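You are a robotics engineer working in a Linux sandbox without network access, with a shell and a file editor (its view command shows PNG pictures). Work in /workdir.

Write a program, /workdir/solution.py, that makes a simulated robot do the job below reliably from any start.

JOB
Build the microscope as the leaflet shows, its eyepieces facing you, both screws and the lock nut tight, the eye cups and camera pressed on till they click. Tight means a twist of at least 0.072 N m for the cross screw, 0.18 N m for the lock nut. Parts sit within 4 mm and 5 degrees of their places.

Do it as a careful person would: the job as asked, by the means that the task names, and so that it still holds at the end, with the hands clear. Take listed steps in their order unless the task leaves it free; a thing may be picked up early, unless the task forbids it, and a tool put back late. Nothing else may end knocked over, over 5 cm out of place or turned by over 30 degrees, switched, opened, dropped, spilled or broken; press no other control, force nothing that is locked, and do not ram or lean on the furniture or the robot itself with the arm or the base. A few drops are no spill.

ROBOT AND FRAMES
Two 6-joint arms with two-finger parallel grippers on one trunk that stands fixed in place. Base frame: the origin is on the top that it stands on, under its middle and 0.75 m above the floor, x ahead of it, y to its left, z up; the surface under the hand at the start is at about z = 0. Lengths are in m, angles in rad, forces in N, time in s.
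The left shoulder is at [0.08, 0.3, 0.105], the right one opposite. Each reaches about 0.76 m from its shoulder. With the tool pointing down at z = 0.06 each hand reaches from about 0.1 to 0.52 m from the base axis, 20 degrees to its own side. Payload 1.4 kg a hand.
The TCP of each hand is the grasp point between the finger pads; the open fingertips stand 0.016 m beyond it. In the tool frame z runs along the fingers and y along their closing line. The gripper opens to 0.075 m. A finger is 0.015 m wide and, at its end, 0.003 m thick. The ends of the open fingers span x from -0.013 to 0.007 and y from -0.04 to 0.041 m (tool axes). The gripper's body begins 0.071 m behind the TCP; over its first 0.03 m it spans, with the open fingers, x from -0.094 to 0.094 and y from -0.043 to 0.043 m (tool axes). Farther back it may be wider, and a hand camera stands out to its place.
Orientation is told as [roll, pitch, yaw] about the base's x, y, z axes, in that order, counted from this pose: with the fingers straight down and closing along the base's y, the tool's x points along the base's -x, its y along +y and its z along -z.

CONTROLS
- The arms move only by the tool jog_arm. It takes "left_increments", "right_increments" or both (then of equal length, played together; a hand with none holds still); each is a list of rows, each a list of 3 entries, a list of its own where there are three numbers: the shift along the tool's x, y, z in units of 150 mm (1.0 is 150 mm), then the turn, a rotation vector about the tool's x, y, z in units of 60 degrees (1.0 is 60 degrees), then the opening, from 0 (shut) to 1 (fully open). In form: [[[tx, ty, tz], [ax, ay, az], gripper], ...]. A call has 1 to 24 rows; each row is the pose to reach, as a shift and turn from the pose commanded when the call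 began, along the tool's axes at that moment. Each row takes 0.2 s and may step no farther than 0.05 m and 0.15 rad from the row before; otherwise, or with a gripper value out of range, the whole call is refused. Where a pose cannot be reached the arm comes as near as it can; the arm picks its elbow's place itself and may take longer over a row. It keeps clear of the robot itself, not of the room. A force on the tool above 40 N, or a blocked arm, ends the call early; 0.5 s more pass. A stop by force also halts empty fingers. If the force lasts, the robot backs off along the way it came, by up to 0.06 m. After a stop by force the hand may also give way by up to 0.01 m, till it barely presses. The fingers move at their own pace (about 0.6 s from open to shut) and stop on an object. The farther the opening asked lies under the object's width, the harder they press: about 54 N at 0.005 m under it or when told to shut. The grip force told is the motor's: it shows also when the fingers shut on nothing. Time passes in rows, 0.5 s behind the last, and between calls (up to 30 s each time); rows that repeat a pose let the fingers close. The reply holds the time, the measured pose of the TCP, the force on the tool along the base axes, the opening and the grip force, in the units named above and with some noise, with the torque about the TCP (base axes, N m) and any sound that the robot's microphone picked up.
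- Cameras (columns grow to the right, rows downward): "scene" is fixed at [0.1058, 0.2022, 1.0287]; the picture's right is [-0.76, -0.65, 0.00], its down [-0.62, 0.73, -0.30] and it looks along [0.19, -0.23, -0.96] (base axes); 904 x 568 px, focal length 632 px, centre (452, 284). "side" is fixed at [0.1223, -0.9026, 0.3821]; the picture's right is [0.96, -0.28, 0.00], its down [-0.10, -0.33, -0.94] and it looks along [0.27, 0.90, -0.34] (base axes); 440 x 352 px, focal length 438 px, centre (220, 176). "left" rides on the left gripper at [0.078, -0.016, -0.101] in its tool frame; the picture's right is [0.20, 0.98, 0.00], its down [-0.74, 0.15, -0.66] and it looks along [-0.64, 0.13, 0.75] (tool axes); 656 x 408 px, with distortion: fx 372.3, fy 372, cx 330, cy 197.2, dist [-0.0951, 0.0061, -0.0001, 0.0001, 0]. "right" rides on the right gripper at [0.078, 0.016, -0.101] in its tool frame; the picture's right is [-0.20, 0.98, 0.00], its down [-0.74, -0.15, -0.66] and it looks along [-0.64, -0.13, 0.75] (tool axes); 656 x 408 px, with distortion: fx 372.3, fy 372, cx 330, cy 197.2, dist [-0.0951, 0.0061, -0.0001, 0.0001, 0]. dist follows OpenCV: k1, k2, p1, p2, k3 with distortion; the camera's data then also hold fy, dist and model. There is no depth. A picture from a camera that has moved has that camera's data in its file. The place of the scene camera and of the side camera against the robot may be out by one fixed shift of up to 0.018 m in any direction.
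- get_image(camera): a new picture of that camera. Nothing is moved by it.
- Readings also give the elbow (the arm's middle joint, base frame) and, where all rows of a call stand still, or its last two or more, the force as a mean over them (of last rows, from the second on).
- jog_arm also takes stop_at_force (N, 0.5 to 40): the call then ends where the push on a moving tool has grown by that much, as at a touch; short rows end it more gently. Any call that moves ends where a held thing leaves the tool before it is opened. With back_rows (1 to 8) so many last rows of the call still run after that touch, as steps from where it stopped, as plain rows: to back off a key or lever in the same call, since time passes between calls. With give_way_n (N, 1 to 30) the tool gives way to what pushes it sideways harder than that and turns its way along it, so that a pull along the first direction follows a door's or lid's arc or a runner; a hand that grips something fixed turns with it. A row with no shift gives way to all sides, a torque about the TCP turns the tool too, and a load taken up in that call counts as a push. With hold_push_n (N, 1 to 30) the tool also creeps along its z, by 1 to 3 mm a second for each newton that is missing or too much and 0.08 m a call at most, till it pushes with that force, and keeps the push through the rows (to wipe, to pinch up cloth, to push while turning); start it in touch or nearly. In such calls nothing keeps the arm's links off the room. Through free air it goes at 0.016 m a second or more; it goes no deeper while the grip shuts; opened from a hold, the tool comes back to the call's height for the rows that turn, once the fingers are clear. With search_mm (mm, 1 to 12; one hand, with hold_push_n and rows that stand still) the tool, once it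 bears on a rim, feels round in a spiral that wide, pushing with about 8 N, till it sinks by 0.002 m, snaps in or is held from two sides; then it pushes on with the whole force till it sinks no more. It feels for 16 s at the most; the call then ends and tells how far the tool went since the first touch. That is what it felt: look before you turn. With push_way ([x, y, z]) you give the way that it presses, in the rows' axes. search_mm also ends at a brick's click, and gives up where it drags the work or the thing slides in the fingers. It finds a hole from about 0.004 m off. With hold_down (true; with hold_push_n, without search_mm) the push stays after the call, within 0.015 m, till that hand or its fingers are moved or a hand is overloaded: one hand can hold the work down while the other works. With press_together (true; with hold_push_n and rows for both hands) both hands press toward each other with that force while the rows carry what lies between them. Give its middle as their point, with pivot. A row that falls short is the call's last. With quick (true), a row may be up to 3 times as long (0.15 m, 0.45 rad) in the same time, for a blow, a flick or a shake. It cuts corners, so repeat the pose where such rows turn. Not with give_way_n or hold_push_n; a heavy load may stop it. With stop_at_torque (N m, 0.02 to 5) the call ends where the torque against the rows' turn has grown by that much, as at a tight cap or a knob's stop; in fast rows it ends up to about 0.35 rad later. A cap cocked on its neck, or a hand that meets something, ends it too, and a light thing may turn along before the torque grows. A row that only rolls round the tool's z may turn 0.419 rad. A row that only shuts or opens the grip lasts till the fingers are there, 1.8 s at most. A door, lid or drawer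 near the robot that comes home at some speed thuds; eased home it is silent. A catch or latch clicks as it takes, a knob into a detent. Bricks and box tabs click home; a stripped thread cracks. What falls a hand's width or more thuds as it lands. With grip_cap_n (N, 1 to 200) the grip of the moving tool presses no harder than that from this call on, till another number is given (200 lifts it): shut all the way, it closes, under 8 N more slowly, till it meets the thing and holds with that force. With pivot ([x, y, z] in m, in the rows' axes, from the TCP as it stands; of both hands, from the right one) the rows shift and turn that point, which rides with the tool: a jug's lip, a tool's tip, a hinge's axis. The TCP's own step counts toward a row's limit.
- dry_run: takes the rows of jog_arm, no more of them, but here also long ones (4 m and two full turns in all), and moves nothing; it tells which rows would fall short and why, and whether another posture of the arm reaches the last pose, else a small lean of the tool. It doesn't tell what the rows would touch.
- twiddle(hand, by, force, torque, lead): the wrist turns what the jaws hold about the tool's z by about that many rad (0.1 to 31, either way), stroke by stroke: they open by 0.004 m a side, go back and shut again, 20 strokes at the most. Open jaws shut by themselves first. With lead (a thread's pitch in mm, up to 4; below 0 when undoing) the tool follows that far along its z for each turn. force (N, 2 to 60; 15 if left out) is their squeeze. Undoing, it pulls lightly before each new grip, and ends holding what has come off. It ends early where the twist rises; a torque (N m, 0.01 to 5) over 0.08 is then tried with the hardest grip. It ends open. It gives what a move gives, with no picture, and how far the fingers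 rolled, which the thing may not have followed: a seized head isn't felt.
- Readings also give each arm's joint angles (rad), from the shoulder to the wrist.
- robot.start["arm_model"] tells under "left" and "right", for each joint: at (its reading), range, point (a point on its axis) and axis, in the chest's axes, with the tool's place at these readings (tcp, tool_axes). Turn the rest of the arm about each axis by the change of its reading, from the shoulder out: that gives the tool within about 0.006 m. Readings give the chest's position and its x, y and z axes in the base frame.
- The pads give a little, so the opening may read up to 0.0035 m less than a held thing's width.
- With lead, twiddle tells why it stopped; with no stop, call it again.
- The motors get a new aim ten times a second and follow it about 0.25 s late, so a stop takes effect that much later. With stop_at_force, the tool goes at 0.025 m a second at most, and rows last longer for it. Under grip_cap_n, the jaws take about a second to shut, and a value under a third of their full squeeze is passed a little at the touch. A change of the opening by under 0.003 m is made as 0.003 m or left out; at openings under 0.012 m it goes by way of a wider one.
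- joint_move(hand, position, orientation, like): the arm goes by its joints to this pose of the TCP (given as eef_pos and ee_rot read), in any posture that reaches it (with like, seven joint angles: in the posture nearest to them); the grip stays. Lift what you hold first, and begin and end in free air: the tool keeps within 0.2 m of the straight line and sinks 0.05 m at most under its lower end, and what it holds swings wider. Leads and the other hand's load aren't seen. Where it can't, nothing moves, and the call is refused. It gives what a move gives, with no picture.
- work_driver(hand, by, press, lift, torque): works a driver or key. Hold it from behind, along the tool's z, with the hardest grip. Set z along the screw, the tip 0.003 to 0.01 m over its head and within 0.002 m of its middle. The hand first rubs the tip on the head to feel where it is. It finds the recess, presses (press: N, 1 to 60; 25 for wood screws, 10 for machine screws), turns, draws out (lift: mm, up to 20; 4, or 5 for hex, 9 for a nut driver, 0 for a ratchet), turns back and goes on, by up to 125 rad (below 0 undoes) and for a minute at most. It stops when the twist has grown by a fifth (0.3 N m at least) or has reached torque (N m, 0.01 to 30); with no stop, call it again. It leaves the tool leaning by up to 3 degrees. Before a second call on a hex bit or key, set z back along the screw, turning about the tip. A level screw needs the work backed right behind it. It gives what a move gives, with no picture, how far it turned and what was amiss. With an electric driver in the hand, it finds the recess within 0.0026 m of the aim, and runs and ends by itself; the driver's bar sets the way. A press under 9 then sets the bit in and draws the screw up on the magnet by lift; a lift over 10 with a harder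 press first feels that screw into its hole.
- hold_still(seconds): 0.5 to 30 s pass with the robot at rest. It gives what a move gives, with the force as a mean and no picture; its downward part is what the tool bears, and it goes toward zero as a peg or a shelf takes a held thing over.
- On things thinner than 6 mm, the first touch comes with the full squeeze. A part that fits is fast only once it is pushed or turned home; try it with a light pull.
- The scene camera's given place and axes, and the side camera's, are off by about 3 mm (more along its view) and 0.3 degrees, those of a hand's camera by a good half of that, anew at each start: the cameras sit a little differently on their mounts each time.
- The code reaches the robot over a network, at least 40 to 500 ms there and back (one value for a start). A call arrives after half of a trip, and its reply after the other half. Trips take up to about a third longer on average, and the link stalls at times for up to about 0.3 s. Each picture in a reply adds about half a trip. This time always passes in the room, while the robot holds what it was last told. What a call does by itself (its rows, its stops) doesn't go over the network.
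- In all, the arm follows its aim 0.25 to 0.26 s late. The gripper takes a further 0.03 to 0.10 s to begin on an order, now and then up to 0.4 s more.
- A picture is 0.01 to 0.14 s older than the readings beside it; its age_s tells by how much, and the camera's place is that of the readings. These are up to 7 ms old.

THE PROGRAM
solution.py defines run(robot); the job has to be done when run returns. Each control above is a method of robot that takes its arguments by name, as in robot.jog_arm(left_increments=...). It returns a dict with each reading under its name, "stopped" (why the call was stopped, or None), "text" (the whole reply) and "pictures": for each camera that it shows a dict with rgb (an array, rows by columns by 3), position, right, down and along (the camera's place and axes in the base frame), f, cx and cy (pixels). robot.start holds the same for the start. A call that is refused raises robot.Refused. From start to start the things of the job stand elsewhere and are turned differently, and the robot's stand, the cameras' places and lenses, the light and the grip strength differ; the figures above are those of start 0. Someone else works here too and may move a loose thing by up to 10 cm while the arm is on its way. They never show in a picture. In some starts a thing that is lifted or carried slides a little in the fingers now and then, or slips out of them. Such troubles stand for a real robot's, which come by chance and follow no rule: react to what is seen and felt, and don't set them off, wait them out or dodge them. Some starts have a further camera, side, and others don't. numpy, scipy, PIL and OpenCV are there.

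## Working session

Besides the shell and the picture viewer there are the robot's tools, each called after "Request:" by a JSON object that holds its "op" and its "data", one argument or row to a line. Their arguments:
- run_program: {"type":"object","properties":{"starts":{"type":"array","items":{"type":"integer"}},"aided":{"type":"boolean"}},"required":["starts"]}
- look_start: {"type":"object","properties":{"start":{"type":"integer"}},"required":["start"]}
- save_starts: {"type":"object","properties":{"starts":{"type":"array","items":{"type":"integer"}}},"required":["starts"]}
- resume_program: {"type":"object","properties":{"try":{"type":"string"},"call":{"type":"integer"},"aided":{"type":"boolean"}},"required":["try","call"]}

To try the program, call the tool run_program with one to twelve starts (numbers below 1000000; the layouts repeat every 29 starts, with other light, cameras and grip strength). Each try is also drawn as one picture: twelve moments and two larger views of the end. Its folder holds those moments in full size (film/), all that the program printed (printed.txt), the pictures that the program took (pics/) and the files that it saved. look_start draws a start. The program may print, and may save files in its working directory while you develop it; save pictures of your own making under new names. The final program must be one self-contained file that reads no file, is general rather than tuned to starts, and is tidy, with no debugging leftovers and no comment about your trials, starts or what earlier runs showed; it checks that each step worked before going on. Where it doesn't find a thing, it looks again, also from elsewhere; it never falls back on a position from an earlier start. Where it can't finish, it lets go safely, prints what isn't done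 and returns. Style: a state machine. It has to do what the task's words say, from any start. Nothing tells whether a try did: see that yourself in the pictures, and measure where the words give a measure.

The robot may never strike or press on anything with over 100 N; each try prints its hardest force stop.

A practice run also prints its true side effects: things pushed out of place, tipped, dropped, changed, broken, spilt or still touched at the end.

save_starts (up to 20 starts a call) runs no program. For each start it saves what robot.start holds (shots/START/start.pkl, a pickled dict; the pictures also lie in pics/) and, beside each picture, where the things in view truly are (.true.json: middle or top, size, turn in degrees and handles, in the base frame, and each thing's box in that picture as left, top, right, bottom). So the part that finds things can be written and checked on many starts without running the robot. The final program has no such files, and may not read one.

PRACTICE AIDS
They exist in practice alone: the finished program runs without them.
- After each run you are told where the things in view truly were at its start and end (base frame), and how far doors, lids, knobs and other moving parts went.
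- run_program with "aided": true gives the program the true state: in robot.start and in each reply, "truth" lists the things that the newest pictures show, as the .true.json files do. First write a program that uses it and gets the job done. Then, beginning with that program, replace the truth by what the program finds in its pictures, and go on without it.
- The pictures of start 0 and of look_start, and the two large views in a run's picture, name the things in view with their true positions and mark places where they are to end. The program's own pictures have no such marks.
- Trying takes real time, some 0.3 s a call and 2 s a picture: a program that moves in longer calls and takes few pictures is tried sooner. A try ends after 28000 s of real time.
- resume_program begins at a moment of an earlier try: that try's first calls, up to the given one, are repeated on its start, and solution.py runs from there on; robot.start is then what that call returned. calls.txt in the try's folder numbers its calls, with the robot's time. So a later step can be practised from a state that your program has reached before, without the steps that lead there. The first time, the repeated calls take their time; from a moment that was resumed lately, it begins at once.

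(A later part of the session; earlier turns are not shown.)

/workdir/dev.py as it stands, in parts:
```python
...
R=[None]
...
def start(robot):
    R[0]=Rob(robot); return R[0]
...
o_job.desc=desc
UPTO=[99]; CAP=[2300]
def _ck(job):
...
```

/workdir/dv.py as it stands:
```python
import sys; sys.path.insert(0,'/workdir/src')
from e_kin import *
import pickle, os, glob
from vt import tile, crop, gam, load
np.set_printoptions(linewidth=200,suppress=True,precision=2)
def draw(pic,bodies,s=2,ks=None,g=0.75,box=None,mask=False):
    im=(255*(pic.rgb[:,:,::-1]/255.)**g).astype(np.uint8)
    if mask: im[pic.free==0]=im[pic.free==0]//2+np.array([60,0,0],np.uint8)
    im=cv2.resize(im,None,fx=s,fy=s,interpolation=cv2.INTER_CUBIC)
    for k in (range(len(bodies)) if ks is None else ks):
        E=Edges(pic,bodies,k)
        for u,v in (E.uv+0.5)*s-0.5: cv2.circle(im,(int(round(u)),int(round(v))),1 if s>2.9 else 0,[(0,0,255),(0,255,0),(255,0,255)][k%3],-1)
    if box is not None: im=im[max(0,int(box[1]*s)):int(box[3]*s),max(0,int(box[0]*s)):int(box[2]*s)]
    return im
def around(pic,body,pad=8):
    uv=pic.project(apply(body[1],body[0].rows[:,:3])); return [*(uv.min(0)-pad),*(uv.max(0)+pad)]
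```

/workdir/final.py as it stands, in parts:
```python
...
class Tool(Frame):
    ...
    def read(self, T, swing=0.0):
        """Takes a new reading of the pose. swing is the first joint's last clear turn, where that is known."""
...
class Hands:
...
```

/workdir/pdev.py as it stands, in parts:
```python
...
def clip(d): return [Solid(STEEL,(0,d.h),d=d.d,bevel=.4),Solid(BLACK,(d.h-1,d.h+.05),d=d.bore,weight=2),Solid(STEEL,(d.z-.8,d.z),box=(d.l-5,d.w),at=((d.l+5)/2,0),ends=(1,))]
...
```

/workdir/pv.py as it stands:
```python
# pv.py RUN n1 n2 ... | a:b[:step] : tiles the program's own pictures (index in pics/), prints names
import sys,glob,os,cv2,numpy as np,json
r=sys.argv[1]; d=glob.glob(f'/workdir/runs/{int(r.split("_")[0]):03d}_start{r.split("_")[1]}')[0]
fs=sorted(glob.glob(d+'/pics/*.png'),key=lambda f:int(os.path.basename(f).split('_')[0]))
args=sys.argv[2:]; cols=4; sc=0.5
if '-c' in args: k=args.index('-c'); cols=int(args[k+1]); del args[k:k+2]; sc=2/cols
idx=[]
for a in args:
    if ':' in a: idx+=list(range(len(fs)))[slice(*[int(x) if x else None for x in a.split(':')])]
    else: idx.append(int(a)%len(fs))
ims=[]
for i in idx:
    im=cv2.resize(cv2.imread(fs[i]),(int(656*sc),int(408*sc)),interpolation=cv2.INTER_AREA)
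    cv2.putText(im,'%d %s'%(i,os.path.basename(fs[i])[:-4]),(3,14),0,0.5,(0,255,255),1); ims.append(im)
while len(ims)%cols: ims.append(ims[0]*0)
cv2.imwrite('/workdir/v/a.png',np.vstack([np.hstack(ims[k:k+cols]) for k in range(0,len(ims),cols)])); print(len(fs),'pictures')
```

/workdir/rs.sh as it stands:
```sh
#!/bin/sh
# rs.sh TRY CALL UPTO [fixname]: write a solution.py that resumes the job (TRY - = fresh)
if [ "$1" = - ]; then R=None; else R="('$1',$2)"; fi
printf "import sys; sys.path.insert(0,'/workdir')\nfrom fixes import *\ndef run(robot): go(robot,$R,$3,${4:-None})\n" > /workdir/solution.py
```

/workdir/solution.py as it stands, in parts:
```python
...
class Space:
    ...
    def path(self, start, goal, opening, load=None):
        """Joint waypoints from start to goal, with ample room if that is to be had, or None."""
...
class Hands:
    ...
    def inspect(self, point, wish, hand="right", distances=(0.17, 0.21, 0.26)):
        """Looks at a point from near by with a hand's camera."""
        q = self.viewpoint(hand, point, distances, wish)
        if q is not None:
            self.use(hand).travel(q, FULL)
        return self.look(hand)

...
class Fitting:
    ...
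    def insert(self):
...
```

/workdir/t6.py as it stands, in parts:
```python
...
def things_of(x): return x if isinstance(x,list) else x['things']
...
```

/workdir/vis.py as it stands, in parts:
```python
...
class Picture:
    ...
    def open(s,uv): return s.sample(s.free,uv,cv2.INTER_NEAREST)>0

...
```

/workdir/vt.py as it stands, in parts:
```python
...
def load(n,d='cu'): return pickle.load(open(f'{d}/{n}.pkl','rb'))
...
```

View /workdir/v/a.png

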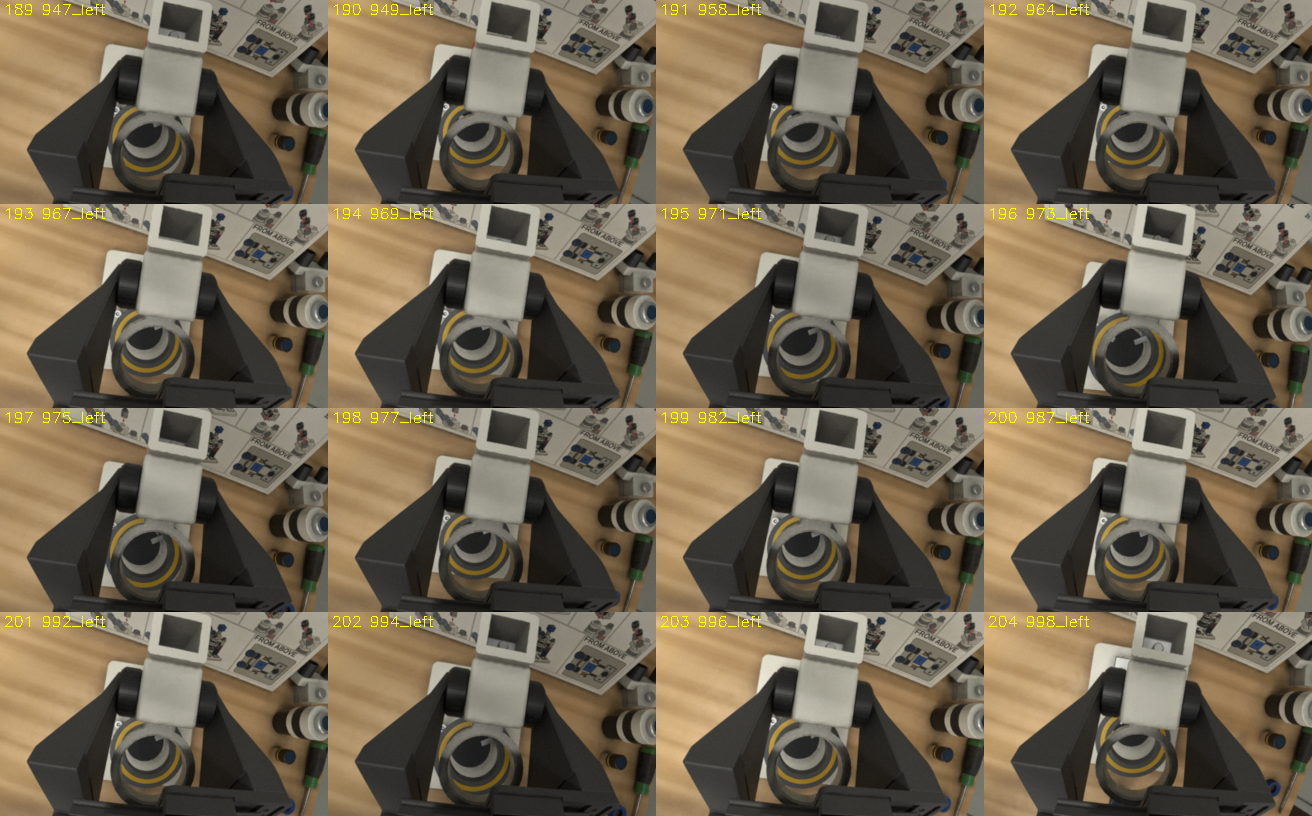

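```bash
cd /workdir; python3 pv.py 84_101 -12: ; tail -50 runs/084_start101/calls.txt | awk '{printf "%s:%s:%s ", $1,$2,substr($4,1,1)}'
```

```text
34 pictures
65:143.7:g 66:144.8:j 67:145.9:j 68:147.0:j 69:148.4:j 70:153.3:j 71:155.7:j 72:155.8:g 73:157.4:j 74:157.5:g 75:158.5:j 76:159.3:j 77:159.4:g 78:160.3:j 79:161.1:j 80:161.9:j 81:162.7:j 82:162.8:g 83:165.0:j 84:165.1:g 85:166.5:j 86:166.6:g 87:168.0:j 88:169.2:j 89:170.2:j 90:171.6:j 91:171.7:g 92:176.1:j 93:180.9:j 94:184.5:j 95:184.6:g 96:185.6:j 97:186.7:j 98:186.8:g 99:187.8:j 100:188.6:j 101:189.8:j 102:190.6:j 103:191.6:j 104:193.0:j 105:198.9:j 106:203.5:j 107:204.5:j 108:204.6:g 109:235.4:j 110:236.5:j 111:241.3:j 112:245.9:j 113:246.7:j 114:247.9:j 
```

View /workdir/v/a.png

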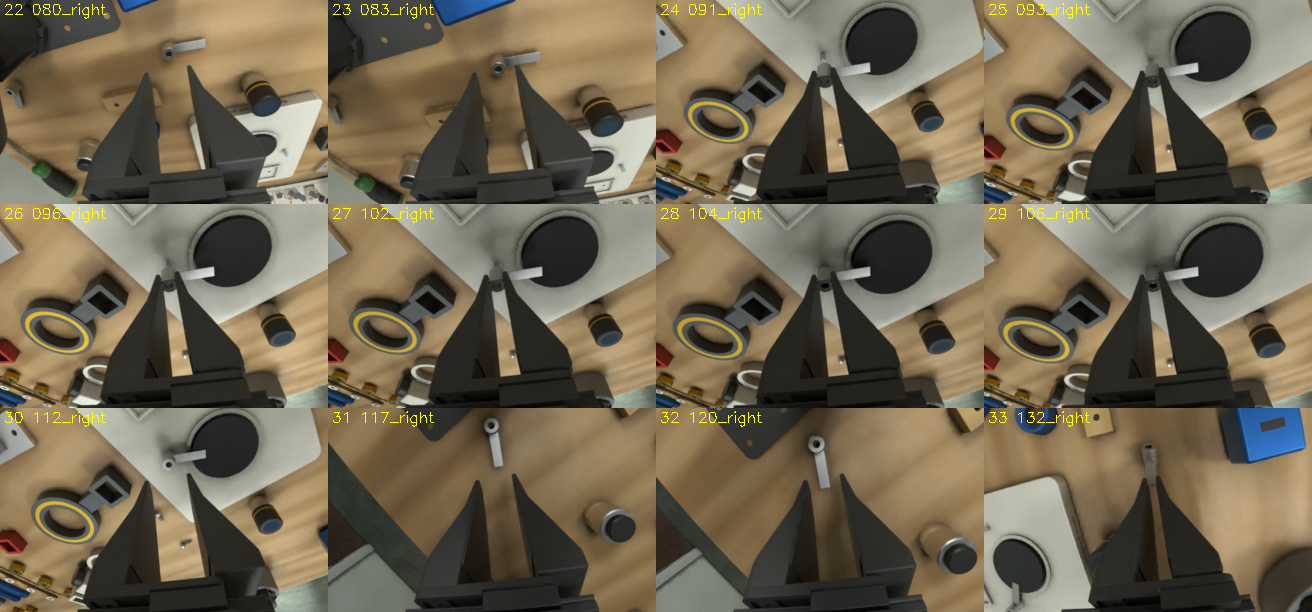

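```bash
cd /workdir; cat src/j_arm.py; cat src/h_space.py
```

```text
from i_plan import *
# ---------------------------------------------------------------------------------------------
# Moving an arm. Goals are true poses of the tool; what is sent is in terms of its readings.

FULL = 75 * MM


class Trouble(Exception):
    """Something has not gone as planned."""

    weight = 1


class Stuck(Trouble):
    """No way to go on is found among the things as they are believed to stand."""

    weight = 4


class Lost(Trouble):
    """A thing is not where it was believed to be."""

    def __init__(self, thing):
        super().__init__("the %s is not in its place" % thing.kind.name)
        self.thing = thing


class Arm:
    def __init__(self, robot, world, hand):
        self.robot, self.world, self.hand, self.tool = robot, world, hand, world.tools[hand]
        self.aim = self.told = told_pose(robot.start, hand)
        self.opening, self.cap, self.reply, self.holding = FULL, 200, robot.start, 0.0
        self.lead, self.camera_offsets, self.grasp, self.balks = np.zeros(6), [], None, 0
        self.read_picture(robot.start["pictures"][hand])

    def read_picture(self, data):
        """A picture's camera data are a newer reading of the pose, with a small fixed offset."""
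        T = camera_pose(data) @ inv(MOUNT[self.hand])
        self.camera_offsets.append(T[:3, 3] - told_pose(self.reply, self.hand)[:3, 3])
        self.told = pose(-np.median(self.camera_offsets, 0)) @ T
        self.tool.read(self.told)

    @property
    def held(self):
        return next((thing for thing in self.world.known() if thing.parent is self.tool), None)

    @property
    def force(self):
        return np.array(self.reply[self.hand + "_wrist_force"])

    def play(self, goals, **options):
        """Sends poses as rows, and tells whether all of them were played."""
        poses = [self.aim]
        for T in goals:
            x = twist(inv(poses[-1]) @ T)
            n = int(max(norm(x[:3]) / 0.045, norm(x[3:]) / 0.14)) + 1
            poses += [poses[-1] @ nudge(x * (i + 1) / n) for i in range(n)]
        for k in range(1, len(poses), 20):
            steps = [twist(inv(self.aim) @ T) for T in poses[k:k + 20]]
            rows = [[(x[:3] / 0.15).tolist(), (x[3:] / (60 * DEG)).tolist(), self.opening / FULL] for x in steps]
            self.reply = self.robot.jog_arm(**{self.hand + "_increments": rows}, **options)
            azimuths = np.array([wrist_azimuth(self.hand, T) for T in poses[k:k + 20]])
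            swings = [a for a in azimuths[-1] - azimuths if abs(a) > 0.6 * DEG]
            self.aim, self.told = poses[k:k + 20][-1], told_pose(self.reply, self.hand)
            self.tool.read(self.told, swings[-1] if swings else 0.0)
            self.tool.width = self.reply[self.hand + "_gripper_width"]
            self.world.listen(self.reply)
            slack = self.reply[self.hand + "_grip_force"] < 0.6
            if self.held and (self.tool.width < self.holding - 4 * MM or self.grasp.squash and slack):
                self.aim = self.told
                raise Lost(self.held)
            if self.reply["stopped"] or "out of reach" in self.reply["text"] or "would meet" in self.reply["text"]:
                self.aim = self.told
                return False
        return True

    def joints_for(self, T):
        q = self.tool.joints_for(T)
        if joint_room(q) < -0.03:
            raise Trouble("the %s arm does not reach" % self.hand)
        return q

    def command(self, T, push=None):
        """The pose to ask for so that the tool truly comes to T, and there pushes with the fingertips if it is to."""
        q = self.joints_for(T)
        X = forward(self.hand, q if push is None else np.clip(q + self.tool.leading(q, FINGERTIP, push), JOINT_LOW, JOINT_HIGH))
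        return pose(X[:3, 3] + self.lead[:3], rotation(self.lead[3:]) @ X[:3, :3])

    def glide(self, goals, pace=0.01, **options):
        """Goes along straight lines through the goals, by pace metres a row."""
        poses = []
        for start, T in zip([self.tool.T] + goals, goals):
            x = twist(inv(start) @ T)
            n = int(max(norm(x[:3]) / pace, norm(x[3:]) / min(10 * pace, 0.12))) + 1
            poses += [self.command(between(start, T, (k + 1) / n)) for k in range(n)]
        return self.play(poses, **options)

    def settle(self, T, tolerance, point=(0, 0, 0), axis=UP):
        """Creeps to T till a point of the tool is within tolerance of its place there, and less nearly along an axis.

        Small shifts come out more exactly than turns do, so the tool is turned only where it has to be.
        Where something holds it up, it doesn't push on."""
        tries = []
        for _ in range(8):
            q, place = self.joints_for(T), apply(self.told, point)
            X = forward(self.hand, q)
            error, turn = apply(X, point) - place, rotvec(X[:3, :3] @ self.told[:3, :3].T)
            turn = 0.8 * turn * (norm(turn) > 0.5 * DEG + 5 * tolerance)
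            if norm(error - 0.5 * axis * (axis @ error)) < tolerance and not turn.any() or norm(self.aim[:3, 3] - X[:3, 3]) > 0.025:
                break
            tries.append((norm(error), self.aim))
            if len(tries) > 2 and 1 * MM < tries[-1][0] > 0.6 * tries[-3][0]:
                note("   held up", error * 1000)
                self.play([tries[-3][1]])
                break
            swing = wrist_azimuth(self.hand, pose(error) @ self.told) - self.tool.q[0]
            q[0] += (self.tool.slack + math.copysign(Tool.PLAY, swing)) * (abs(swing) > 0.04 * DEG)
            if not self.play([pose(apply(forward(self.hand, q), point) - place) @ about(place, nudge(np.r_[0, 0, 0, turn])) @ self.aim]):
                break
        self.keep_aim(T)

    def keep_aim(self, T):
        """Takes the present command as the one that brings the tool to T."""
        X = forward(self.hand, self.joints_for(T))
        self.lead = np.r_[self.aim[:3, 3] - X[:3, 3], rotvec(self.aim[:3, :3] @ X[:3, :3].T)]

    def travel(self, q, opening=None, floor=0.0):
        """Goes to these joint readings. Empty fingers take up an opening where they have room for it: before, after or in between."""
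        space = Space(self.world, self.hand, self.world.obstacles(self.held), floor=floor)
        stop, widths = None, np.linspace(self.opening, self.opening if opening is None or self.held else opening, 5)
        if abs(widths[-1] - widths[0]) > 1 * MM:
            stop = next((p for p in (self.tool.q, q) if min(space.gaps(p, width)[0] for width in widths) > 7 * MM), PARK[self.hand])
            if stop is not self.tool.q:
                self.follow(space, stop)
            self.grip(opening)
        if stop is not q:
            self.follow(space, q)

    def follow(self, space, q):
        """Goes to these joint readings on a path that is clear of everything."""
        load = self.held and apply(self.held.local, self.held.kind.skin)
        path = space.path(self.tool.q, q, self.tool.width, load)
        if path is None:
            self.world.refused.append((self.hand, q))
            raise Trouble("the %s arm finds no free path" % self.hand)
        poses, start = [], inverse(self.hand, self.aim)
        for a, b in zip([self.tool.q if start is None else start] + path, path):
            poses += joint_rows(self.hand, a, b)
        self.lead = np.zeros(6)
        if not self.play(poses) and np.abs(self.tool.q - q).max() > 0.06:
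            self.world.refused.append((self.hand, q))
            if "would meet" in self.reply["text"]:
                self.play([forward(self.hand, space.roomier(self.tool.q, self.tool.width, load))])
            raise Trouble("the %s arm was stopped on its way" % self.hand)
        self.aim = between(self.aim, self.told, 0.25)

    def grip(self, opening, cap=None, then=(), **options):
        """Opens or shuts the fingers, then goes on through some poses. Gives the width."""
        self.opening = opening
        if cap is not None and cap != self.cap:
            self.cap = options["grip_cap_n"] = cap
        self.play([self.aim, *then], **options)
        return self.tool.width


def joint_rows(hand, a, b):
    """Tool poses along a line of joint angles, with a gentle start and end."""
    frames = [forward(hand, a + (b - a) * s) for s in np.linspace(0, 1, 13)]
    steps = np.array([twist(inv(A) @ B) for A, B in zip(frames, frames[1:])])
    rows = 12 * max(np.linalg.norm(steps[:, :3], axis=1).max() / 0.04, np.linalg.norm(steps[:, 3:], axis=1).max() / 0.125)
    speeds = np.r_[0.25, 0.6, np.ones(max(math.ceil(rows - 1.7), 0)), 0.55, 0.22, 0.08] if rows > 0.35 else np.ones(1)
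    return [forward(hand, a + (b - a) * s) for s in np.cumsum(speeds) / speeds.sum()]
from h_find import *
# ---------------------------------------------------------------------------------------------
# Keeping clear of things, and paths round them.

FAR, AMPLE, ROOMY = 0.03, 0.024, 0.014
OPEN_HAND = {hand: hand_balls(hand, 75 * MM) for hand in HANDS}
PARK = {"right": np.array([-1.2, -0.3, 1.6, 1.0, 0, 0]), "left": np.array([1.2, -0.3, 1.6, 1.0, 0, 0])}


class Space:
    """What one arm has to keep clear of: the table up to a floor, these (shape, pose) pairs and the other arm.

    The robot keeps clear of itself in any case, so the room that it asks for may be reckoned with some lenience."""

    def __init__(self, world, hand, bodies, parked=False, floor=0.0, lenience=0.0):
        self.tool, other = world.tools[hand], world.tools[OTHER[hand]]
        self.table, self.floor, self.rng, self.lenience = world.table, floor, world.rng, lenience
        frames = other.frames(PARK[other.hand] if parked else other.q)
        self.other = np.vstack([arm_balls(frames), [*apply(frames[5], (-0.02, 0, -0.07)), 0.11]])
        self.bodies = [(shape, inv(T)) for shape, T in [*bodies, *ROBOT]]
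        self.centres = np.array([apply(inv(back), shape.centre) for shape, back in self.bodies])
        self.radii = np.array([shape.radius for shape, _ in self.bodies])

    def distances(self, balls, count=None):
        """How far each ball is from the first count bodies, up to FAR."""
        P, r = balls[:, :3], balls[:, 3]
        d = np.minimum(self.table.distances(P) - r, FAR)
        middle = (P.min(0) + P.max(0)) / 2
        reach = (np.linalg.norm(P - middle, axis=1) + r).max() + FAR
        for k in np.flatnonzero((np.linalg.norm(self.centres - middle, axis=1) < self.radii + reach)[:count]):
            shape, back = self.bodies[k]
            outside = np.maximum(np.abs(apply(back, P) - shape.centre) - (shape.high - shape.centre), 0)
            j = np.flatnonzero(np.sqrt((outside * outside).sum(1)) - r < d)
            if len(j):
                d[j] = np.minimum(d[j], shape.distance(apply(back, P[j])) - r[j])
        for *centre, radius in self.other[np.linalg.norm(self.other[:, :3] - middle, axis=1) < self.other[:, 3] + reach]:
            d = np.minimum(d, np.linalg.norm(P - centre, axis=1) - r - radius - 0.03)
        return d

    def from_feet(self, q, place):
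        """The robot keeps its hand out of a zone round each arm's foot. It goes by its readings and reckons with open fingers."""
        foot = ROOT["left" if place[1] > 0 else "right"] * (1, 1, 0)
        if norm(place - foot) > 0.32:
            return FAR
        balls = moved(forward(self.tool.hand, q), OPEN_HAND[self.tool.hand])
        return (FOOT_ZONE.distance(balls[:, :3] - foot) - balls[:, 3]).min()

    def from_pole(self, q, arm):
        """The arm keeps off the pole, both where it is and where it reads, and it doesn't reach round behind it."""
        if norm(arm[-2, :2]) < 0.16:
            arm = np.vstack([arm, arm_balls(links(self.tool.hand, q))[2:]])
        inward = q[0] if self.tool.hand == "right" else -q[0]
        return min((np.hypot(arm[2:, 0], arm[2:, 1]) - arm[2:, 3]).min() - POLE.outer[0] - 0.014, 0.2 * (2.1 - inward))

    def gaps(self, q, opening, load=None, T=None):
        """The clearance of the fingers with their load, that of the rest of the arm, and the height over the floor."""
        frames = self.tool.frames(q)
        balls = hand_balls(self.tool.hand, opening)
        if load is not None:
            balls = np.vstack([np.c_[load, np.zeros(len(load))], balls])
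        T = frames[5] if T is None else T
        balls = moved(T, balls)
        d, n = self.distances(balls), len(PALM[self.tool.hand])
        arm = arm_balls(frames)
        hand = moved(frames[5], PALM[self.tool.hand][-7:])
        own = np.linalg.norm(hand[:, None, :3] - arm[:8, :3], axis=2) - hand[:, 3:] - arm[:8, 3] + 0.01
        stretch = frames[0][:3, 0] @ (frames[4][:3, 3] - frames[0][:3, 3]) - 0.04
        robot = min(own.min(), self.from_pole(q, arm) + self.lenience, self.from_feet(q, T[:3, 3])) + self.lenience
        body = min(d[-n:].min(), self.distances(arm[2:], -len(ROBOT)).min(), stretch, robot)
        return d[:-n].min(), body, (balls[:, 2] - balls[:, 3]).min() - self.floor

    def roomier(self, q, opening, load):
        """Joint angles close by at which the arm has more room, and the fingers no less."""
        least = min(self.gaps(q, opening, load)[0], ROOMY)
        options = [(self.gaps(p, opening, load), p) for p in q + self.rng.normal(0, 0.04, (100, 6)) if joint_room(p) > 0]
        return max(options, key=lambda option: (option[0][0] >= least, option[0][1]))[1]

    def retreat(self, q, opening, load):
        """Joint steps along the shortest straight way out of a tight place. The tool tilts where a joint is at its end."""
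        T, gaps = forward(self.tool.hand, q), np.array(self.gaps(q, opening, load))
        low, high, found = np.minimum(q, JOINT_LOW + 0.05), np.maximum(q, JOINT_HIGH - 0.05), []
        for way in (-T[:3, 2], unit(UP - T[:3, 2]), UP, unit(-T[:3, 2] * (1, 1, 0))) if gaps[:2].min() < ROOMY else ():
            steps = [q]
            while len(steps) < 15:
                p, X = steps[-1], pose(way * 0.012 * len(steps)) @ T
                for _ in range(3):
                    J, error = joint_motions(self.tool.hand, p), twist(inv(forward(self.tool.hand, p)) @ X)
                    scale = np.array([1, 1, 1, 0.05, 0.05, 0.05])
                    step = np.linalg.lstsq(J * scale[:, None], error * scale, rcond=None)[0]
                    J[:, (p + step < low) | (p + step > high)] = 0
                    p = p + np.linalg.lstsq(J * scale[:, None], error * scale, rcond=None)[0]
                now = np.array(self.gaps(p, opening, load))
                if (now < np.minimum(gaps - 1.5 * MM, ROOMY)).any() or np.abs(p - steps[-1]).max() > 0.15 or joint_room(p) < 0:
                    break
                steps.append(p)
                if now[:2].min() > ROOMY:
                    found.append(steps[1:])
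                    break
        return min(found, key=len, default=[])

    def path(self, start, goal, opening, load=None):
        """Joint waypoints from start to goal, with ample room if that is to be had, or None."""
        for room, attempts in ((AMPLE, 40), (ROOMY, 600)):
            direct = self.route(start, goal, opening, load, room, 0)
            if direct:
                return direct
            first, last = ([q] + self.retreat(q, opening, load) for q in (start, goal))
            middle = self.route(first[-1], last[-1], opening, load, room, attempts)
            if middle:
                return first[1:] + middle + last[-2::-1]
        return None

    def route(self, start, goal, opening, load, room, attempts):
        """Grows random trees from both ends till they meet. The room asked for grows with the distance from the ends."""
        ends = np.array([start, goal])
        tight = np.array([self.gaps(q, opening, load) for q in ends]) - 0.5 * MM

        def free(q):
            away = np.abs(ends - q).max(1, keepdims=True)
            return (self.gaps(q, opening, load) >= np.minimum(tight + 0.04 * away, room).min(0)).all()

        def joined(a, b):
            n = int(np.abs(b - a) @ (0.5, 0.5, 0.4, 0.25, 0.2, 0.13) / 0.012) + 1
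            return all(free(a + (b - a) * (k + 1) / n) for k in sorted(range(n), key=lambda k: -((k + 1) & -(k + 1))))

        if joined(start, goal):
            return self.safer([start, goal], load, joined)
        rng, trees = self.rng, ([(start, None)], [(goal, None)])
        for attempt in range(attempts):
            side = attempt % 2
            here, there = (tree[rng.integers(len(tree))][0] for tree in (trees[side], trees[1 - side]))
            aim = here + (there - here) * rng.uniform(0, 0.7)
            aim = aim + rng.normal((0, -0.15, -0.1, -0.1, 0, 0), 0.08 + attempt / 400)
            aim, tips = np.clip(aim, JOINT_LOW + 0.08, JOINT_HIGH - 0.08), []
            for tree in (trees[side], trees[1 - side]):
                node = min(tree, key=lambda node: norm(node[0] - aim))
                if not joined(node[0], aim):
                    break
                tips.append((aim, node))
                tree.append(tips[-1])
            if len(tips) == 2:
                first, second = (chain(tip) for tip in tips[::1 - 2 * side])
                points = first[::-1] + second[1:]
                kept = [0]
                while kept[-1] < len(points) - 1:
                    i = kept[-1]
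                    kept.append(next(j for j in range(len(points) - 1, i, -1) if j == i + 1 or joined(points[i], points[j])))
                return self.safer([points[i] for i in kept], load, joined)
        return None

    def hazard(self, points, load):
        """How bad a fall of the load would be, summed along a path. It is worse from high up, and near the table's edge."""
        poses = np.array([forward(self.tool.hand, a + (b - a) * s) for a, b in zip(points, points[1:]) for s in np.arange(1, 7) / 6])
        poses = np.concatenate([[forward(self.tool.hand, points[0])], poses])
        places = poses[:, :3, :3] @ load.mean(0) + poses[:, :3, 3]
        lengths = np.linalg.norm(np.diff(places, axis=0), axis=1) + 0.2 * np.linalg.norm(np.diff(poses[:, :3, :3], axis=0), axis=(1, 2))
        harm = np.maximum(places[:, 2], 0.1) + np.exp(-self.table.insets(places) / (0.02 + 0.4 * places[:, 2].clip(0)))
        return lengths @ (harm[1:] + harm[:-1]) / 2

    def safer(self, points, load, joined):
        """Moves the corners of a path so that its load goes low and well inside the table's edges. Leaves out the start."""
        best = points if len(points) > 2 else [points[0], (points[0] + points[1]) / 2, points[1]]
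        least, checks = load is not None and self.hazard(points, load), 0
        for _ in range(200 if least > 0.08 else 0):
            k = self.rng.integers(1, len(best) - 1)
            inward = (best[k - 1] + best[k + 1]) / 2 - best[k]
            q = best[k] + inward * self.rng.uniform(0, 0.4) + self.rng.normal(0, 0.25, 6) * (self.rng.random(6) < 0.5)
            path = best[:k] + [q] + best[k + 1:]
            hazard = self.hazard(path, load) if joint_room(q) > 0.08 else math.inf
            if hazard < (0.85 if len(points) == 2 else 0.97) * least and checks < 30:
                checks += 1
                if joined(best[k - 1], q) and joined(q, best[k + 1]):
                    points, best, least = path, path, hazard
        return points[1:]


def chain(node):
    return [node[0]] + (chain(node[1]) if node[1] else [])
```

```bash
cd /workdir; python3 pv.py 84_100 60:200:5 
```

```text
698 pictures
```

View /workdir/v/a.png

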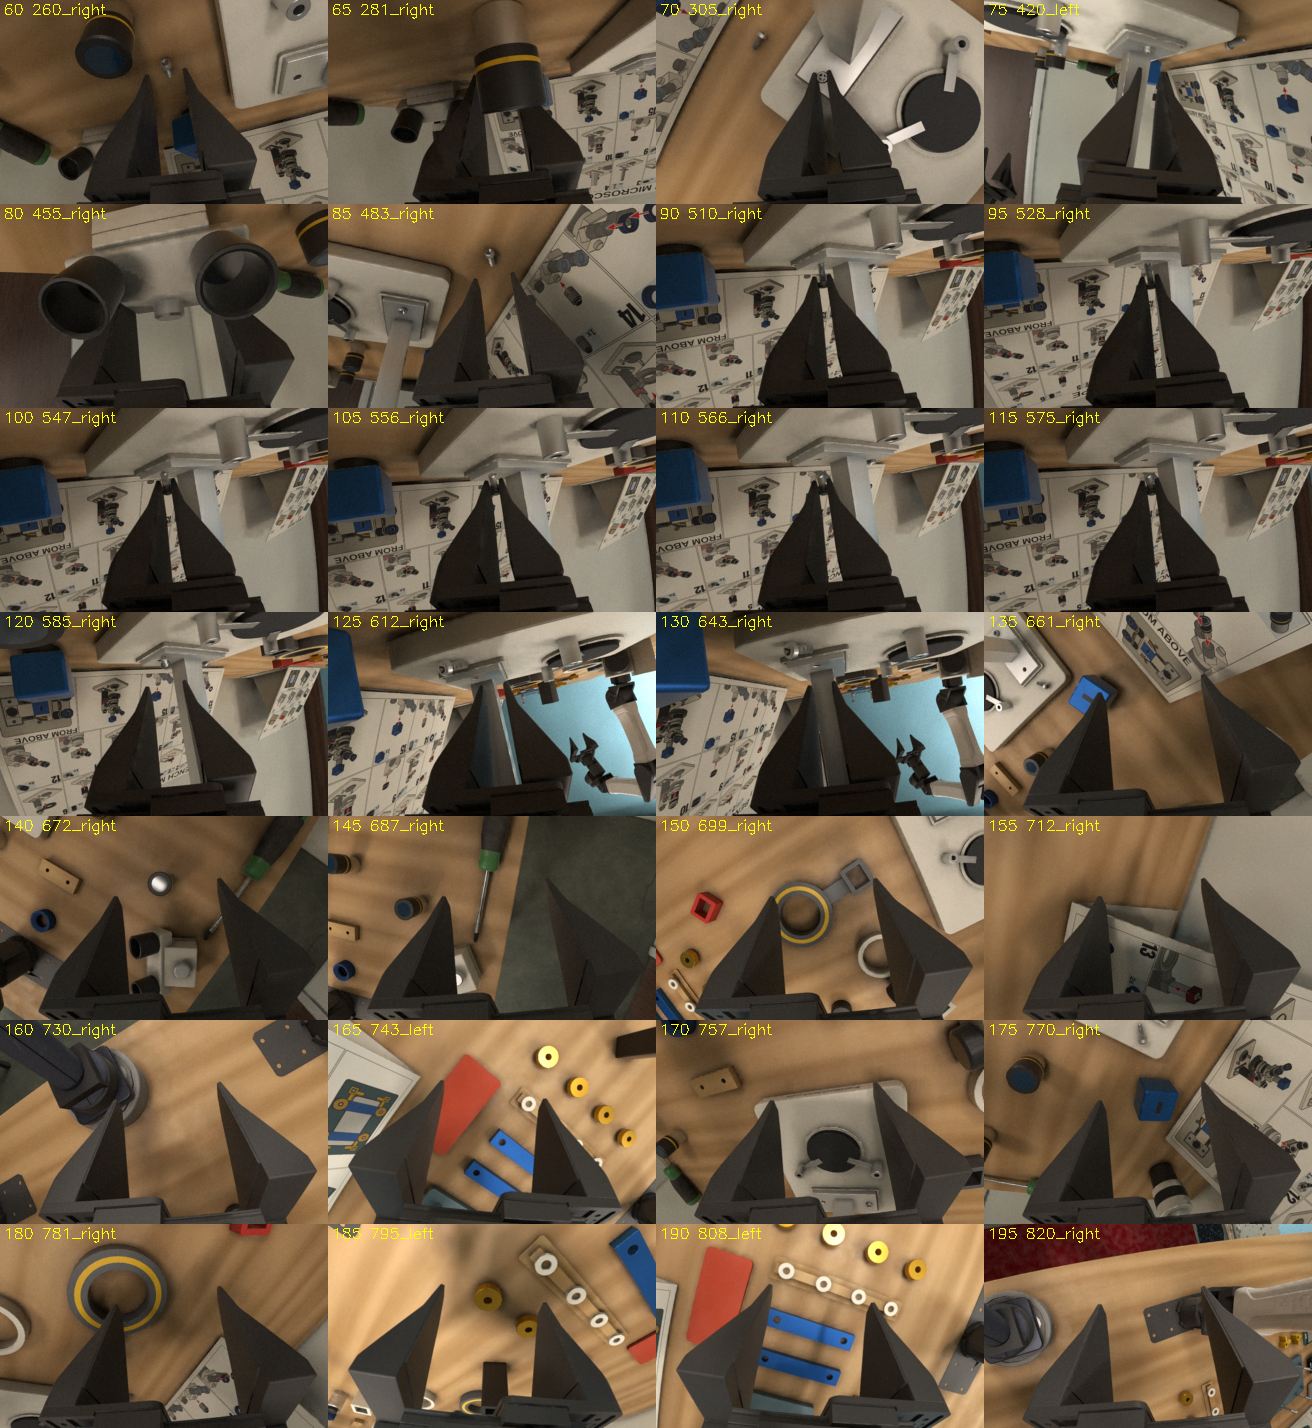

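```bash
cd /workdir; cat > ends.py <<'EOF'
# ends.py RUN starts... : crops round the microscope in the last film frame
import sys,glob,cv2,numpy as np
r=int(sys.argv[1]); ims=[]
for s in sys.argv[2:]:
    d=f'/workdir/runs/{r:03d}_start{s}'; im=cv2.imread(sorted(glob.glob(d+'/film/*.png'))[-1])
    f=cv2.imread(d+'/film.png')[600:,:640]
    m=((f[...,0]>200)&(f[...,1]<80)&(f[...,2]>200)); ys,xs=np.nonzero(m); k=im.shape[1]/640
    cx,cy=int(np.median(xs)*k),int(np.median(ys)*k); x0=int(np.clip(cx-105,0,im.shape[1]-210)); y0=int(np.clip(cy-105,0,im.shape[0]-210))
    c=cv2.resize(im[y0:y0+210,x0:x0+210],None,fx=1.55,fy=1.55,interpolation=cv2.INTER_CUBIC); cv2.putText(c,s,(4,18),0,0.6,(0,255,255),2); ims.append(c)
while len(ims)%4: ims.append(ims[0]*0)
cv2.imwrite('/workdir/v/a.png',np.vstack([np.hstack(ims[k:k+4]) for k in range(0,len(ims),4)]))
EOF
python3 ends.py 84 102 103 104 105 106 107 108 110 111
```

```text
(no output)
```

View /workdir/v/a.png

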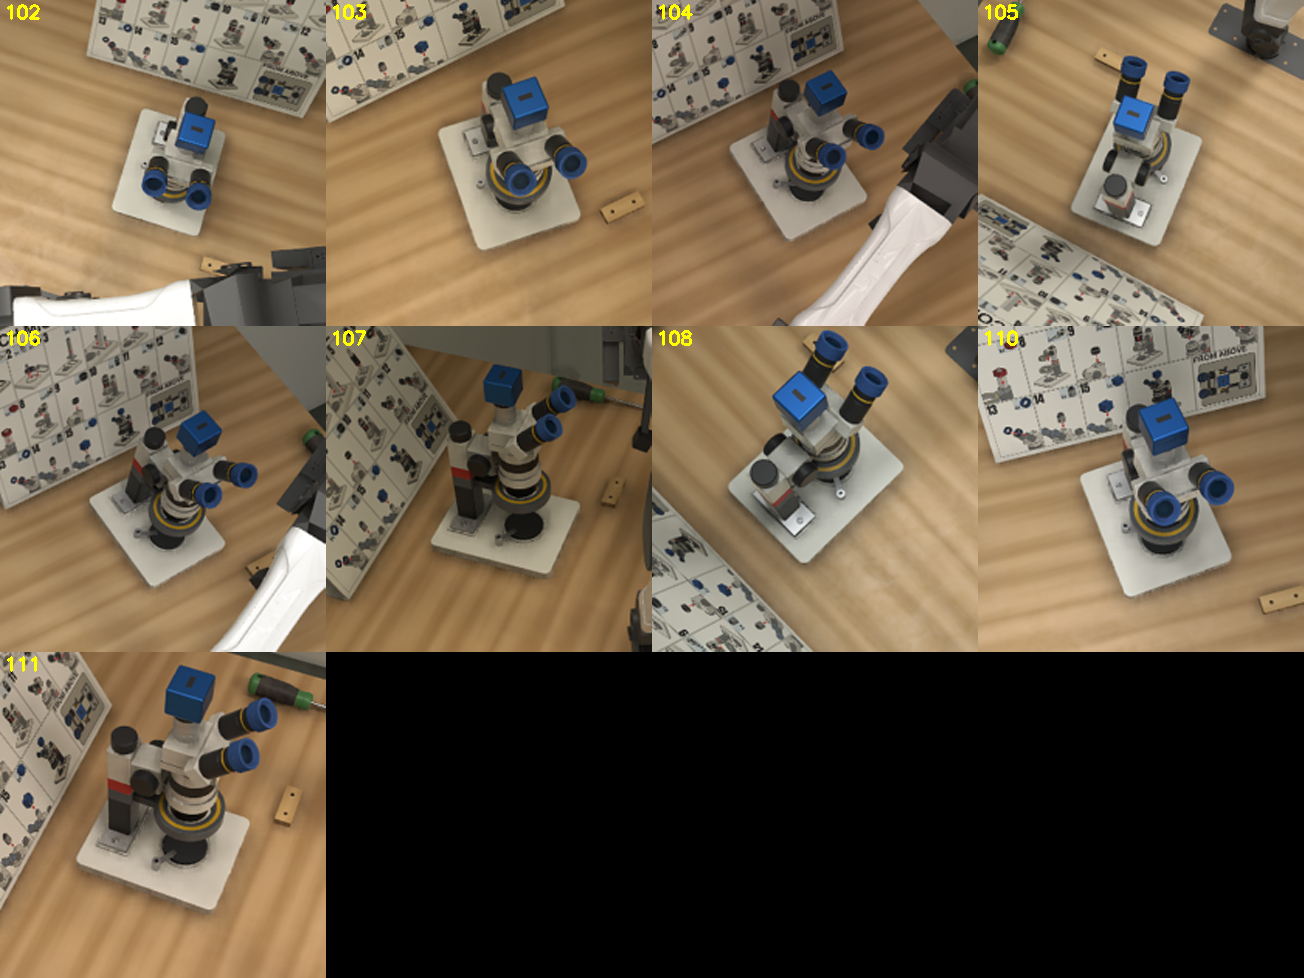

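```bash
cd /workdir; sed -i 's/CAP=\[2300\]/CAP=[2300]/' dev.py; cat fixes.py | tail -20; cat >> fixes.py <<'EOF'

def cap960(job,rob):
    import dev
    dev.CAP[0]=960 if job.robot.start['truth'] and abs(things_of(job.robot.start['truth'])[0].get('middle',[0,0])[1]+0.201)>0.002 else 620
EOF
./rs.sh - 0 11 cap960; cat solution.py; python3 - <<'EOF'
import sys; sys.path.insert(0,'/workdir')
import inspect,t6; print(inspect.getsource(t6.things_of))
import json,glob; t=json.load(open(glob.glob('/workdir/shots/1/*scene*.true.json')[0] if glob.glob('/workdir/shots/1/*scene*.true.json') else glob.glob('/workdir/shots/1/pics/*scene*.true.json')[0])); print(str(t)[:400])
EOF
```

```text
        tr=lambda:[x['centre'] for x in rob.truth or [] if 'cup' in x['name']]
        note('HOOK',t.T[:3,3],tr()); d0(H,t,s); note('HOOKED',t.T[:3,3],tr())
    Hands.draw_in=d
def liftx(J,rob):
    again(J,rob); H,w=J.hands,J.world
    def tru():
        r=rob.get_image(camera='scene'); return [(t['centre'],t['yaw'],t.get('tilt')) for t in rob.truth if 'base' in t['name']]
    def st():
        f=Facing(H,J.built['column']); base,seat=f.base,f.column.local
        arm=H.seize(f.column,f.stance); f.column.reset(base,seat,f.column.play)
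        held=inv(base.T)@arm.tool.T; note('START',tru(),arm.force)
        ps=f.poses[:f.count]; ps=[between(A,B,s) for A,B in zip(ps,ps[1:]) for s in (.5,1)]
        k0=next(k for k,T in enumerate(ps) if abs(yaw_of(inv(ps[0])@T))>.01); ps=ps[:k0+24]
        for n,lift in enumerate((20,16,12,7,25)):
            seq=ps if n==0 else ps[k0:] if n%2==0 else ps[k0:][::-1]
            arm.play([arm.command(seq[0]@held,UP*lift*s) for s in ((.3,.6,1,1,1) if n==0 else (1,1,1))]); note('LIFTED',lift,tru(),arm.force,arm.tool.width,twist(inv(seq[0]@held)@arm.tool.T))
            for part in (seq[:len(seq)//2],seq[len(seq)//2:]):
                arm.play([arm.command(T@held,UP*lift) for T in part]); note('TURNED',lift,round(yaw_of(part[-1])/DEG),part[-1][:2,3],tru(),arm.force,np.array(arm.reply[arm.hand+'_wrist_torque']),arm.tool.width,twist(inv(part[-1]@held)@arm.tool.T))
        J.state=None
    J.state=st
import sys; sys.path.insert(0,'/workdir')
from fixes import *
def run(robot): go(robot,None,11,cap960)
def things_of(x): return x if isinstance(x,list) else x['things']

{'time_s': 0.0, 'things': [{'name': 'microscope base', 'centre': [0.361, -0.376, 0.015], 'size': [0.158, 0.198, 0.029], 'yaw': -92.0, 'tilt': 0, 'foot_top_z': [0.0, 0.029], 'box': [426, 218, 586, 348]}, {'name': 'stage disc', 'centre': [0.166, -0.244, 0.004], 'size': [0.06, 0.06, 0.007], 'yaw': 85.0, 'tilt': 0, 'foot_top_z': [0.0, 0.007], 'box': [538, 391, 582, 432]}, {'name': 'stage clip', 'centr
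```

```bash
cd /workdir; python3 - <<'EOF'
s=open('fixes.py').read(); s=s[:s.index('\ndef cap960')]
s+='''
def hard(limit):
    look=Hands.look
    def l(H,*a,**k):
        if R[0].n>limit: raise RuntimeError('dev cap')
        return look(H,*a,**k)
    Hands.look=l
def cap960(job,rob): hard({'100':640,'101':200}.get(os.getcwd().split('start')[-1],1000))
'''
open('fixes.py','w').write(s)
EOF
./rs.sh - 0 10 cap960
```

```text
(no output)
```

Request:
{"op": "run_program", "data": {
  "starts": [100,101,109],
  "aided": true
}}

```text
start 100: the program ran to its end; ended at 1183 s after 641 calls; force stops 0; side effects: none; picture: runs/085_start100/film.png
truly, at the start (base frame, m): microscope base middle [0.358, -0.201, 0.015], turned -93.0 degrees; stage disc middle [0.14, -0.161, 0.004], turned 52.0 degrees; stage clip middle [0.263, 0.142, 0.009], turned 92.0 degrees; stage clip middle [0.218, -0.386, 0.009], turned -160.0 degrees; upright column middle [0.48, -0.001, 0.089], turned -98.0 degrees; long spacer middle [0.325, 0.14, 0.035], turned -141.0 degrees; ring lamp middle [0.385, 0.008, 0.01], turned -176.0 degrees; short spacer middle [0.463, 0.157, 0.01], turned 118.0 degrees; focus arm middle [0.244, -0.042, 0.025], turned 110.0 degrees; zoom barrel middle [0.573, -0.48, 0.051], turned 155.0 degrees; binocular head middle [0.464, -0.44, 0.031], turned -95.0 degrees; eyepiece middle [0.331, -0.342, 0.022], turned 54.0 degrees; eyepiece middle [0.288, -0.456, 0.022], turned -165.0 degrees; camera tube middle [0.218, -0.194, 0.021], turned -62.0 degrees; cross screw middle [0.386, -0.329, 0.004], turned -11.0 degrees; cross screw middle [0.495, -0.168, 0.004], turned 84.0 degrees
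truly, at the end (base frame, m): microscope base middle [0.358, -0.201, 0.015], turned -93.0 degrees; stage disc middle [0.328, -0.2, 0.022], turned 35.0 degrees; stage clip middle [0.344, -0.234, 0.027], turned 115.0 degrees; stage clip middle [0.347, -0.167, 0.027], turned -121.0 degrees; upright column middle [0.418, -0.205, 0.107], turned -93.0 degrees; long spacer middle [0.325, 0.14, 0.035], turned -141.0 degrees; ring lamp middle [0.385, 0.008, 0.01], turned -176.0 degrees; short spacer middle [0.463, 0.157, 0.01], turned 118.0 degrees; focus arm middle [0.244, -0.042, 0.025], turned 110.0 degrees; zoom barrel middle [0.573, -0.48, 0.051], turned 155.0 degrees; binocular head middle [0.464, -0.44, 0.031], turned -95.0 degrees; eyepiece middle [0.331, -0.342, 0.022], turned 54.0 degrees; eyepiece middle [0.288, -0.456, 0.022], turned -165.0 degrees; camera tube middle [0.218, -0.194, 0.021], turned -62.0 degrees; cross screw middle [0.379, -0.165, 0.021], turned -73.0 degrees; lock nut middle [0.221, 0.066, 0.009], turned -25.0 degrees

start 101: the program ran to its end; ended at 458 s after 202 calls; force stops 0; side effects: none; picture: runs/085_start101/film.png
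truly, at the start (base frame, m): microscope base middle [0.316, -0.081, 0.015], turned -89.0 degrees; stage disc middle [0.082, 0.15, 0.004], turned -56.0 degrees; stage clip middle [0.122, -0.151, 0.009], turned 87.0 degrees; stage clip middle [0.132, -0.353, 0.009], turned -29.0 degrees; upright column middle [0.431, 0.103, 0.089], turned 73.0 degrees; long spacer middle [0.416, 0.205, 0.035], turned 126.0 degrees; ring lamp middle [0.316, 0.102, 0.01], turned 180.0 degrees; short spacer middle [0.345, 0.257, 0.01], turned 152.0 degrees; focus arm middle [0.206, 0.202, 0.025], turned 14.0 degrees; zoom barrel middle [0.427, -0.225, 0.051], turned -107.0 degrees; binocular head middle [0.505, -0.373, 0.031], turned 28.0 degrees; eyepiece middle [0.182, -0.085, 0.022], turned 2.0 degrees; eyepiece middle [0.388, -0.345, 0.022], turned -117.0 degrees; camera tube middle [0.247, -0.315, 0.021], turned 122.0 degrees; cross screw middle [0.242, 0.03, 0.004], turned 166.0 degrees; cross screw middle [0.171, 0.033, 0.004], turned -92.0 degrees
truly, at the end (base frame, m): microscope base middle [0.316, -0.081, 0.015], turned -89.0 degrees; stage disc middle [0.287, -0.082, 0.022], turned 82.0 degrees; stage clip middle [0.122, -0.151, 0.009], turned 87.0 degrees; stage clip middle [0.132, -0.353, 0.009], turned -29.0 degrees; upright column middle [0.431, 0.103, 0.089], turned 73.0 degrees; long spacer middle [0.416, 0.205, 0.035], turned 126.0 degrees; ring lamp middle [0.316, 0.102, 0.01], turned 180.0 degrees; short spacer middle [0.345, 0.257, 0.01], turned 152.0 degrees; focus arm middle [0.206, 0.202, 0.025], turned 14.0 degrees; zoom barrel middle [0.427, -0.225, 0.051], turned -107.0 degrees; binocular head middle [0.505, -0.373, 0.031], turned 28.0 degrees;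 eyepiece middle [0.182, -0.085, 0.022], turned 2.0 degrees; eyepiece middle [0.388, -0.345, 0.022], turned -117.0 degrees; camera tube middle [0.247, -0.315, 0.021], turned 122.0 degrees; cross screw middle [0.242, 0.03, 0.004], turned 166.0 degrees; cross screw middle [0.171, 0.033, 0.004], turned -92.0 degrees

start 109: the program ran to its end; ended at 1457 s after 853 calls; force stops 0; side effects: none; picture: runs/085_start109/film.png
truly, at the start (base frame, m): microscope base middle [0.397, -0.075, 0.015], turned -81.0 degrees; stage disc middle [0.255, 0.086, 0.004], turned -90.0 degrees; stage clip middle [0.102, 0.064, 0.009], turned 78.0 degrees; stage clip middle [0.35, -0.364, 0.009], turned -93.0 degrees; upright column middle [0.478, 0.104, 0.089], turned 98.0 degrees; long spacer middle [0.216, 0.179, 0.035], turned -141.0 degrees; ring lamp middle [0.392, 0.11, 0.01], turned 180.0 degrees; short spacer middle [0.416, 0.275, 0.01], turned 157.0 degrees; focus arm middle [0.305, 0.205, 0.025], turned 180.0 degrees; zoom barrel middle [0.425, -0.238, 0.051], turned 163.0 degrees; binocular head middle [0.578, -0.379, 0.031], turned 105.0 degrees; eyepiece middle [0.236, -0.093, 0.022], turned 127.0 degrees; eyepiece middle [0.414, -0.342, 0.022], turned -120.0 degrees; camera tube middle [0.355, -0.28, 0.021], turned 162.0 degrees; cross screw middle [0.194, -0.379, 0.004], turned 125.0 degrees; cross screw middle [0.35, -0.22, 0.004], turned -101.0 degrees
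truly, at the end (base frame, m): microscope base middle [0.4, -0.076, 0.015], turned -79.0 degrees; stage disc middle [0.37, -0.082, 0.022], turned -35.0 degrees; stage clip middle [0.394, -0.111, 0.027], turned 128.0 degrees; stage clip middle [0.381, -0.046, 0.027], turned -107.0 degrees; upright column middle [0.459, -0.065, 0.107], turned 101.0 degrees; long spacer middle [0.459, -0.065, 0.061], turned 101.0 degrees; ring lamp middle [0.4, -0.076, 0.105], turned -79.0 degrees; short spacer middle [0.459, -0.065, 0.126], turned -79.0 degrees; focus arm middle [0.407, -0.075, 0.161], turned -79.0 degrees; zoom barrel middle [0.321, -0.343, 0.051], turned 133.0 degrees; binocular head middle [0.578, -0.379, 0.031], turned 105.0 degrees; eyepiece middle [0.236, -0.093, 0.022], turned 127.0 degrees; eyepiece middle [0.414, -0.342, 0.022], turned -120.0 degrees; camera tube middle [0.355, -0.28, 0.021], turned 162.0 degrees; cross screw middle [0.452, -0.034, 0.02], turned 119.0 degrees; lock nut middle [0.108, -0.027, 0.009], turned 52.0 degrees
```

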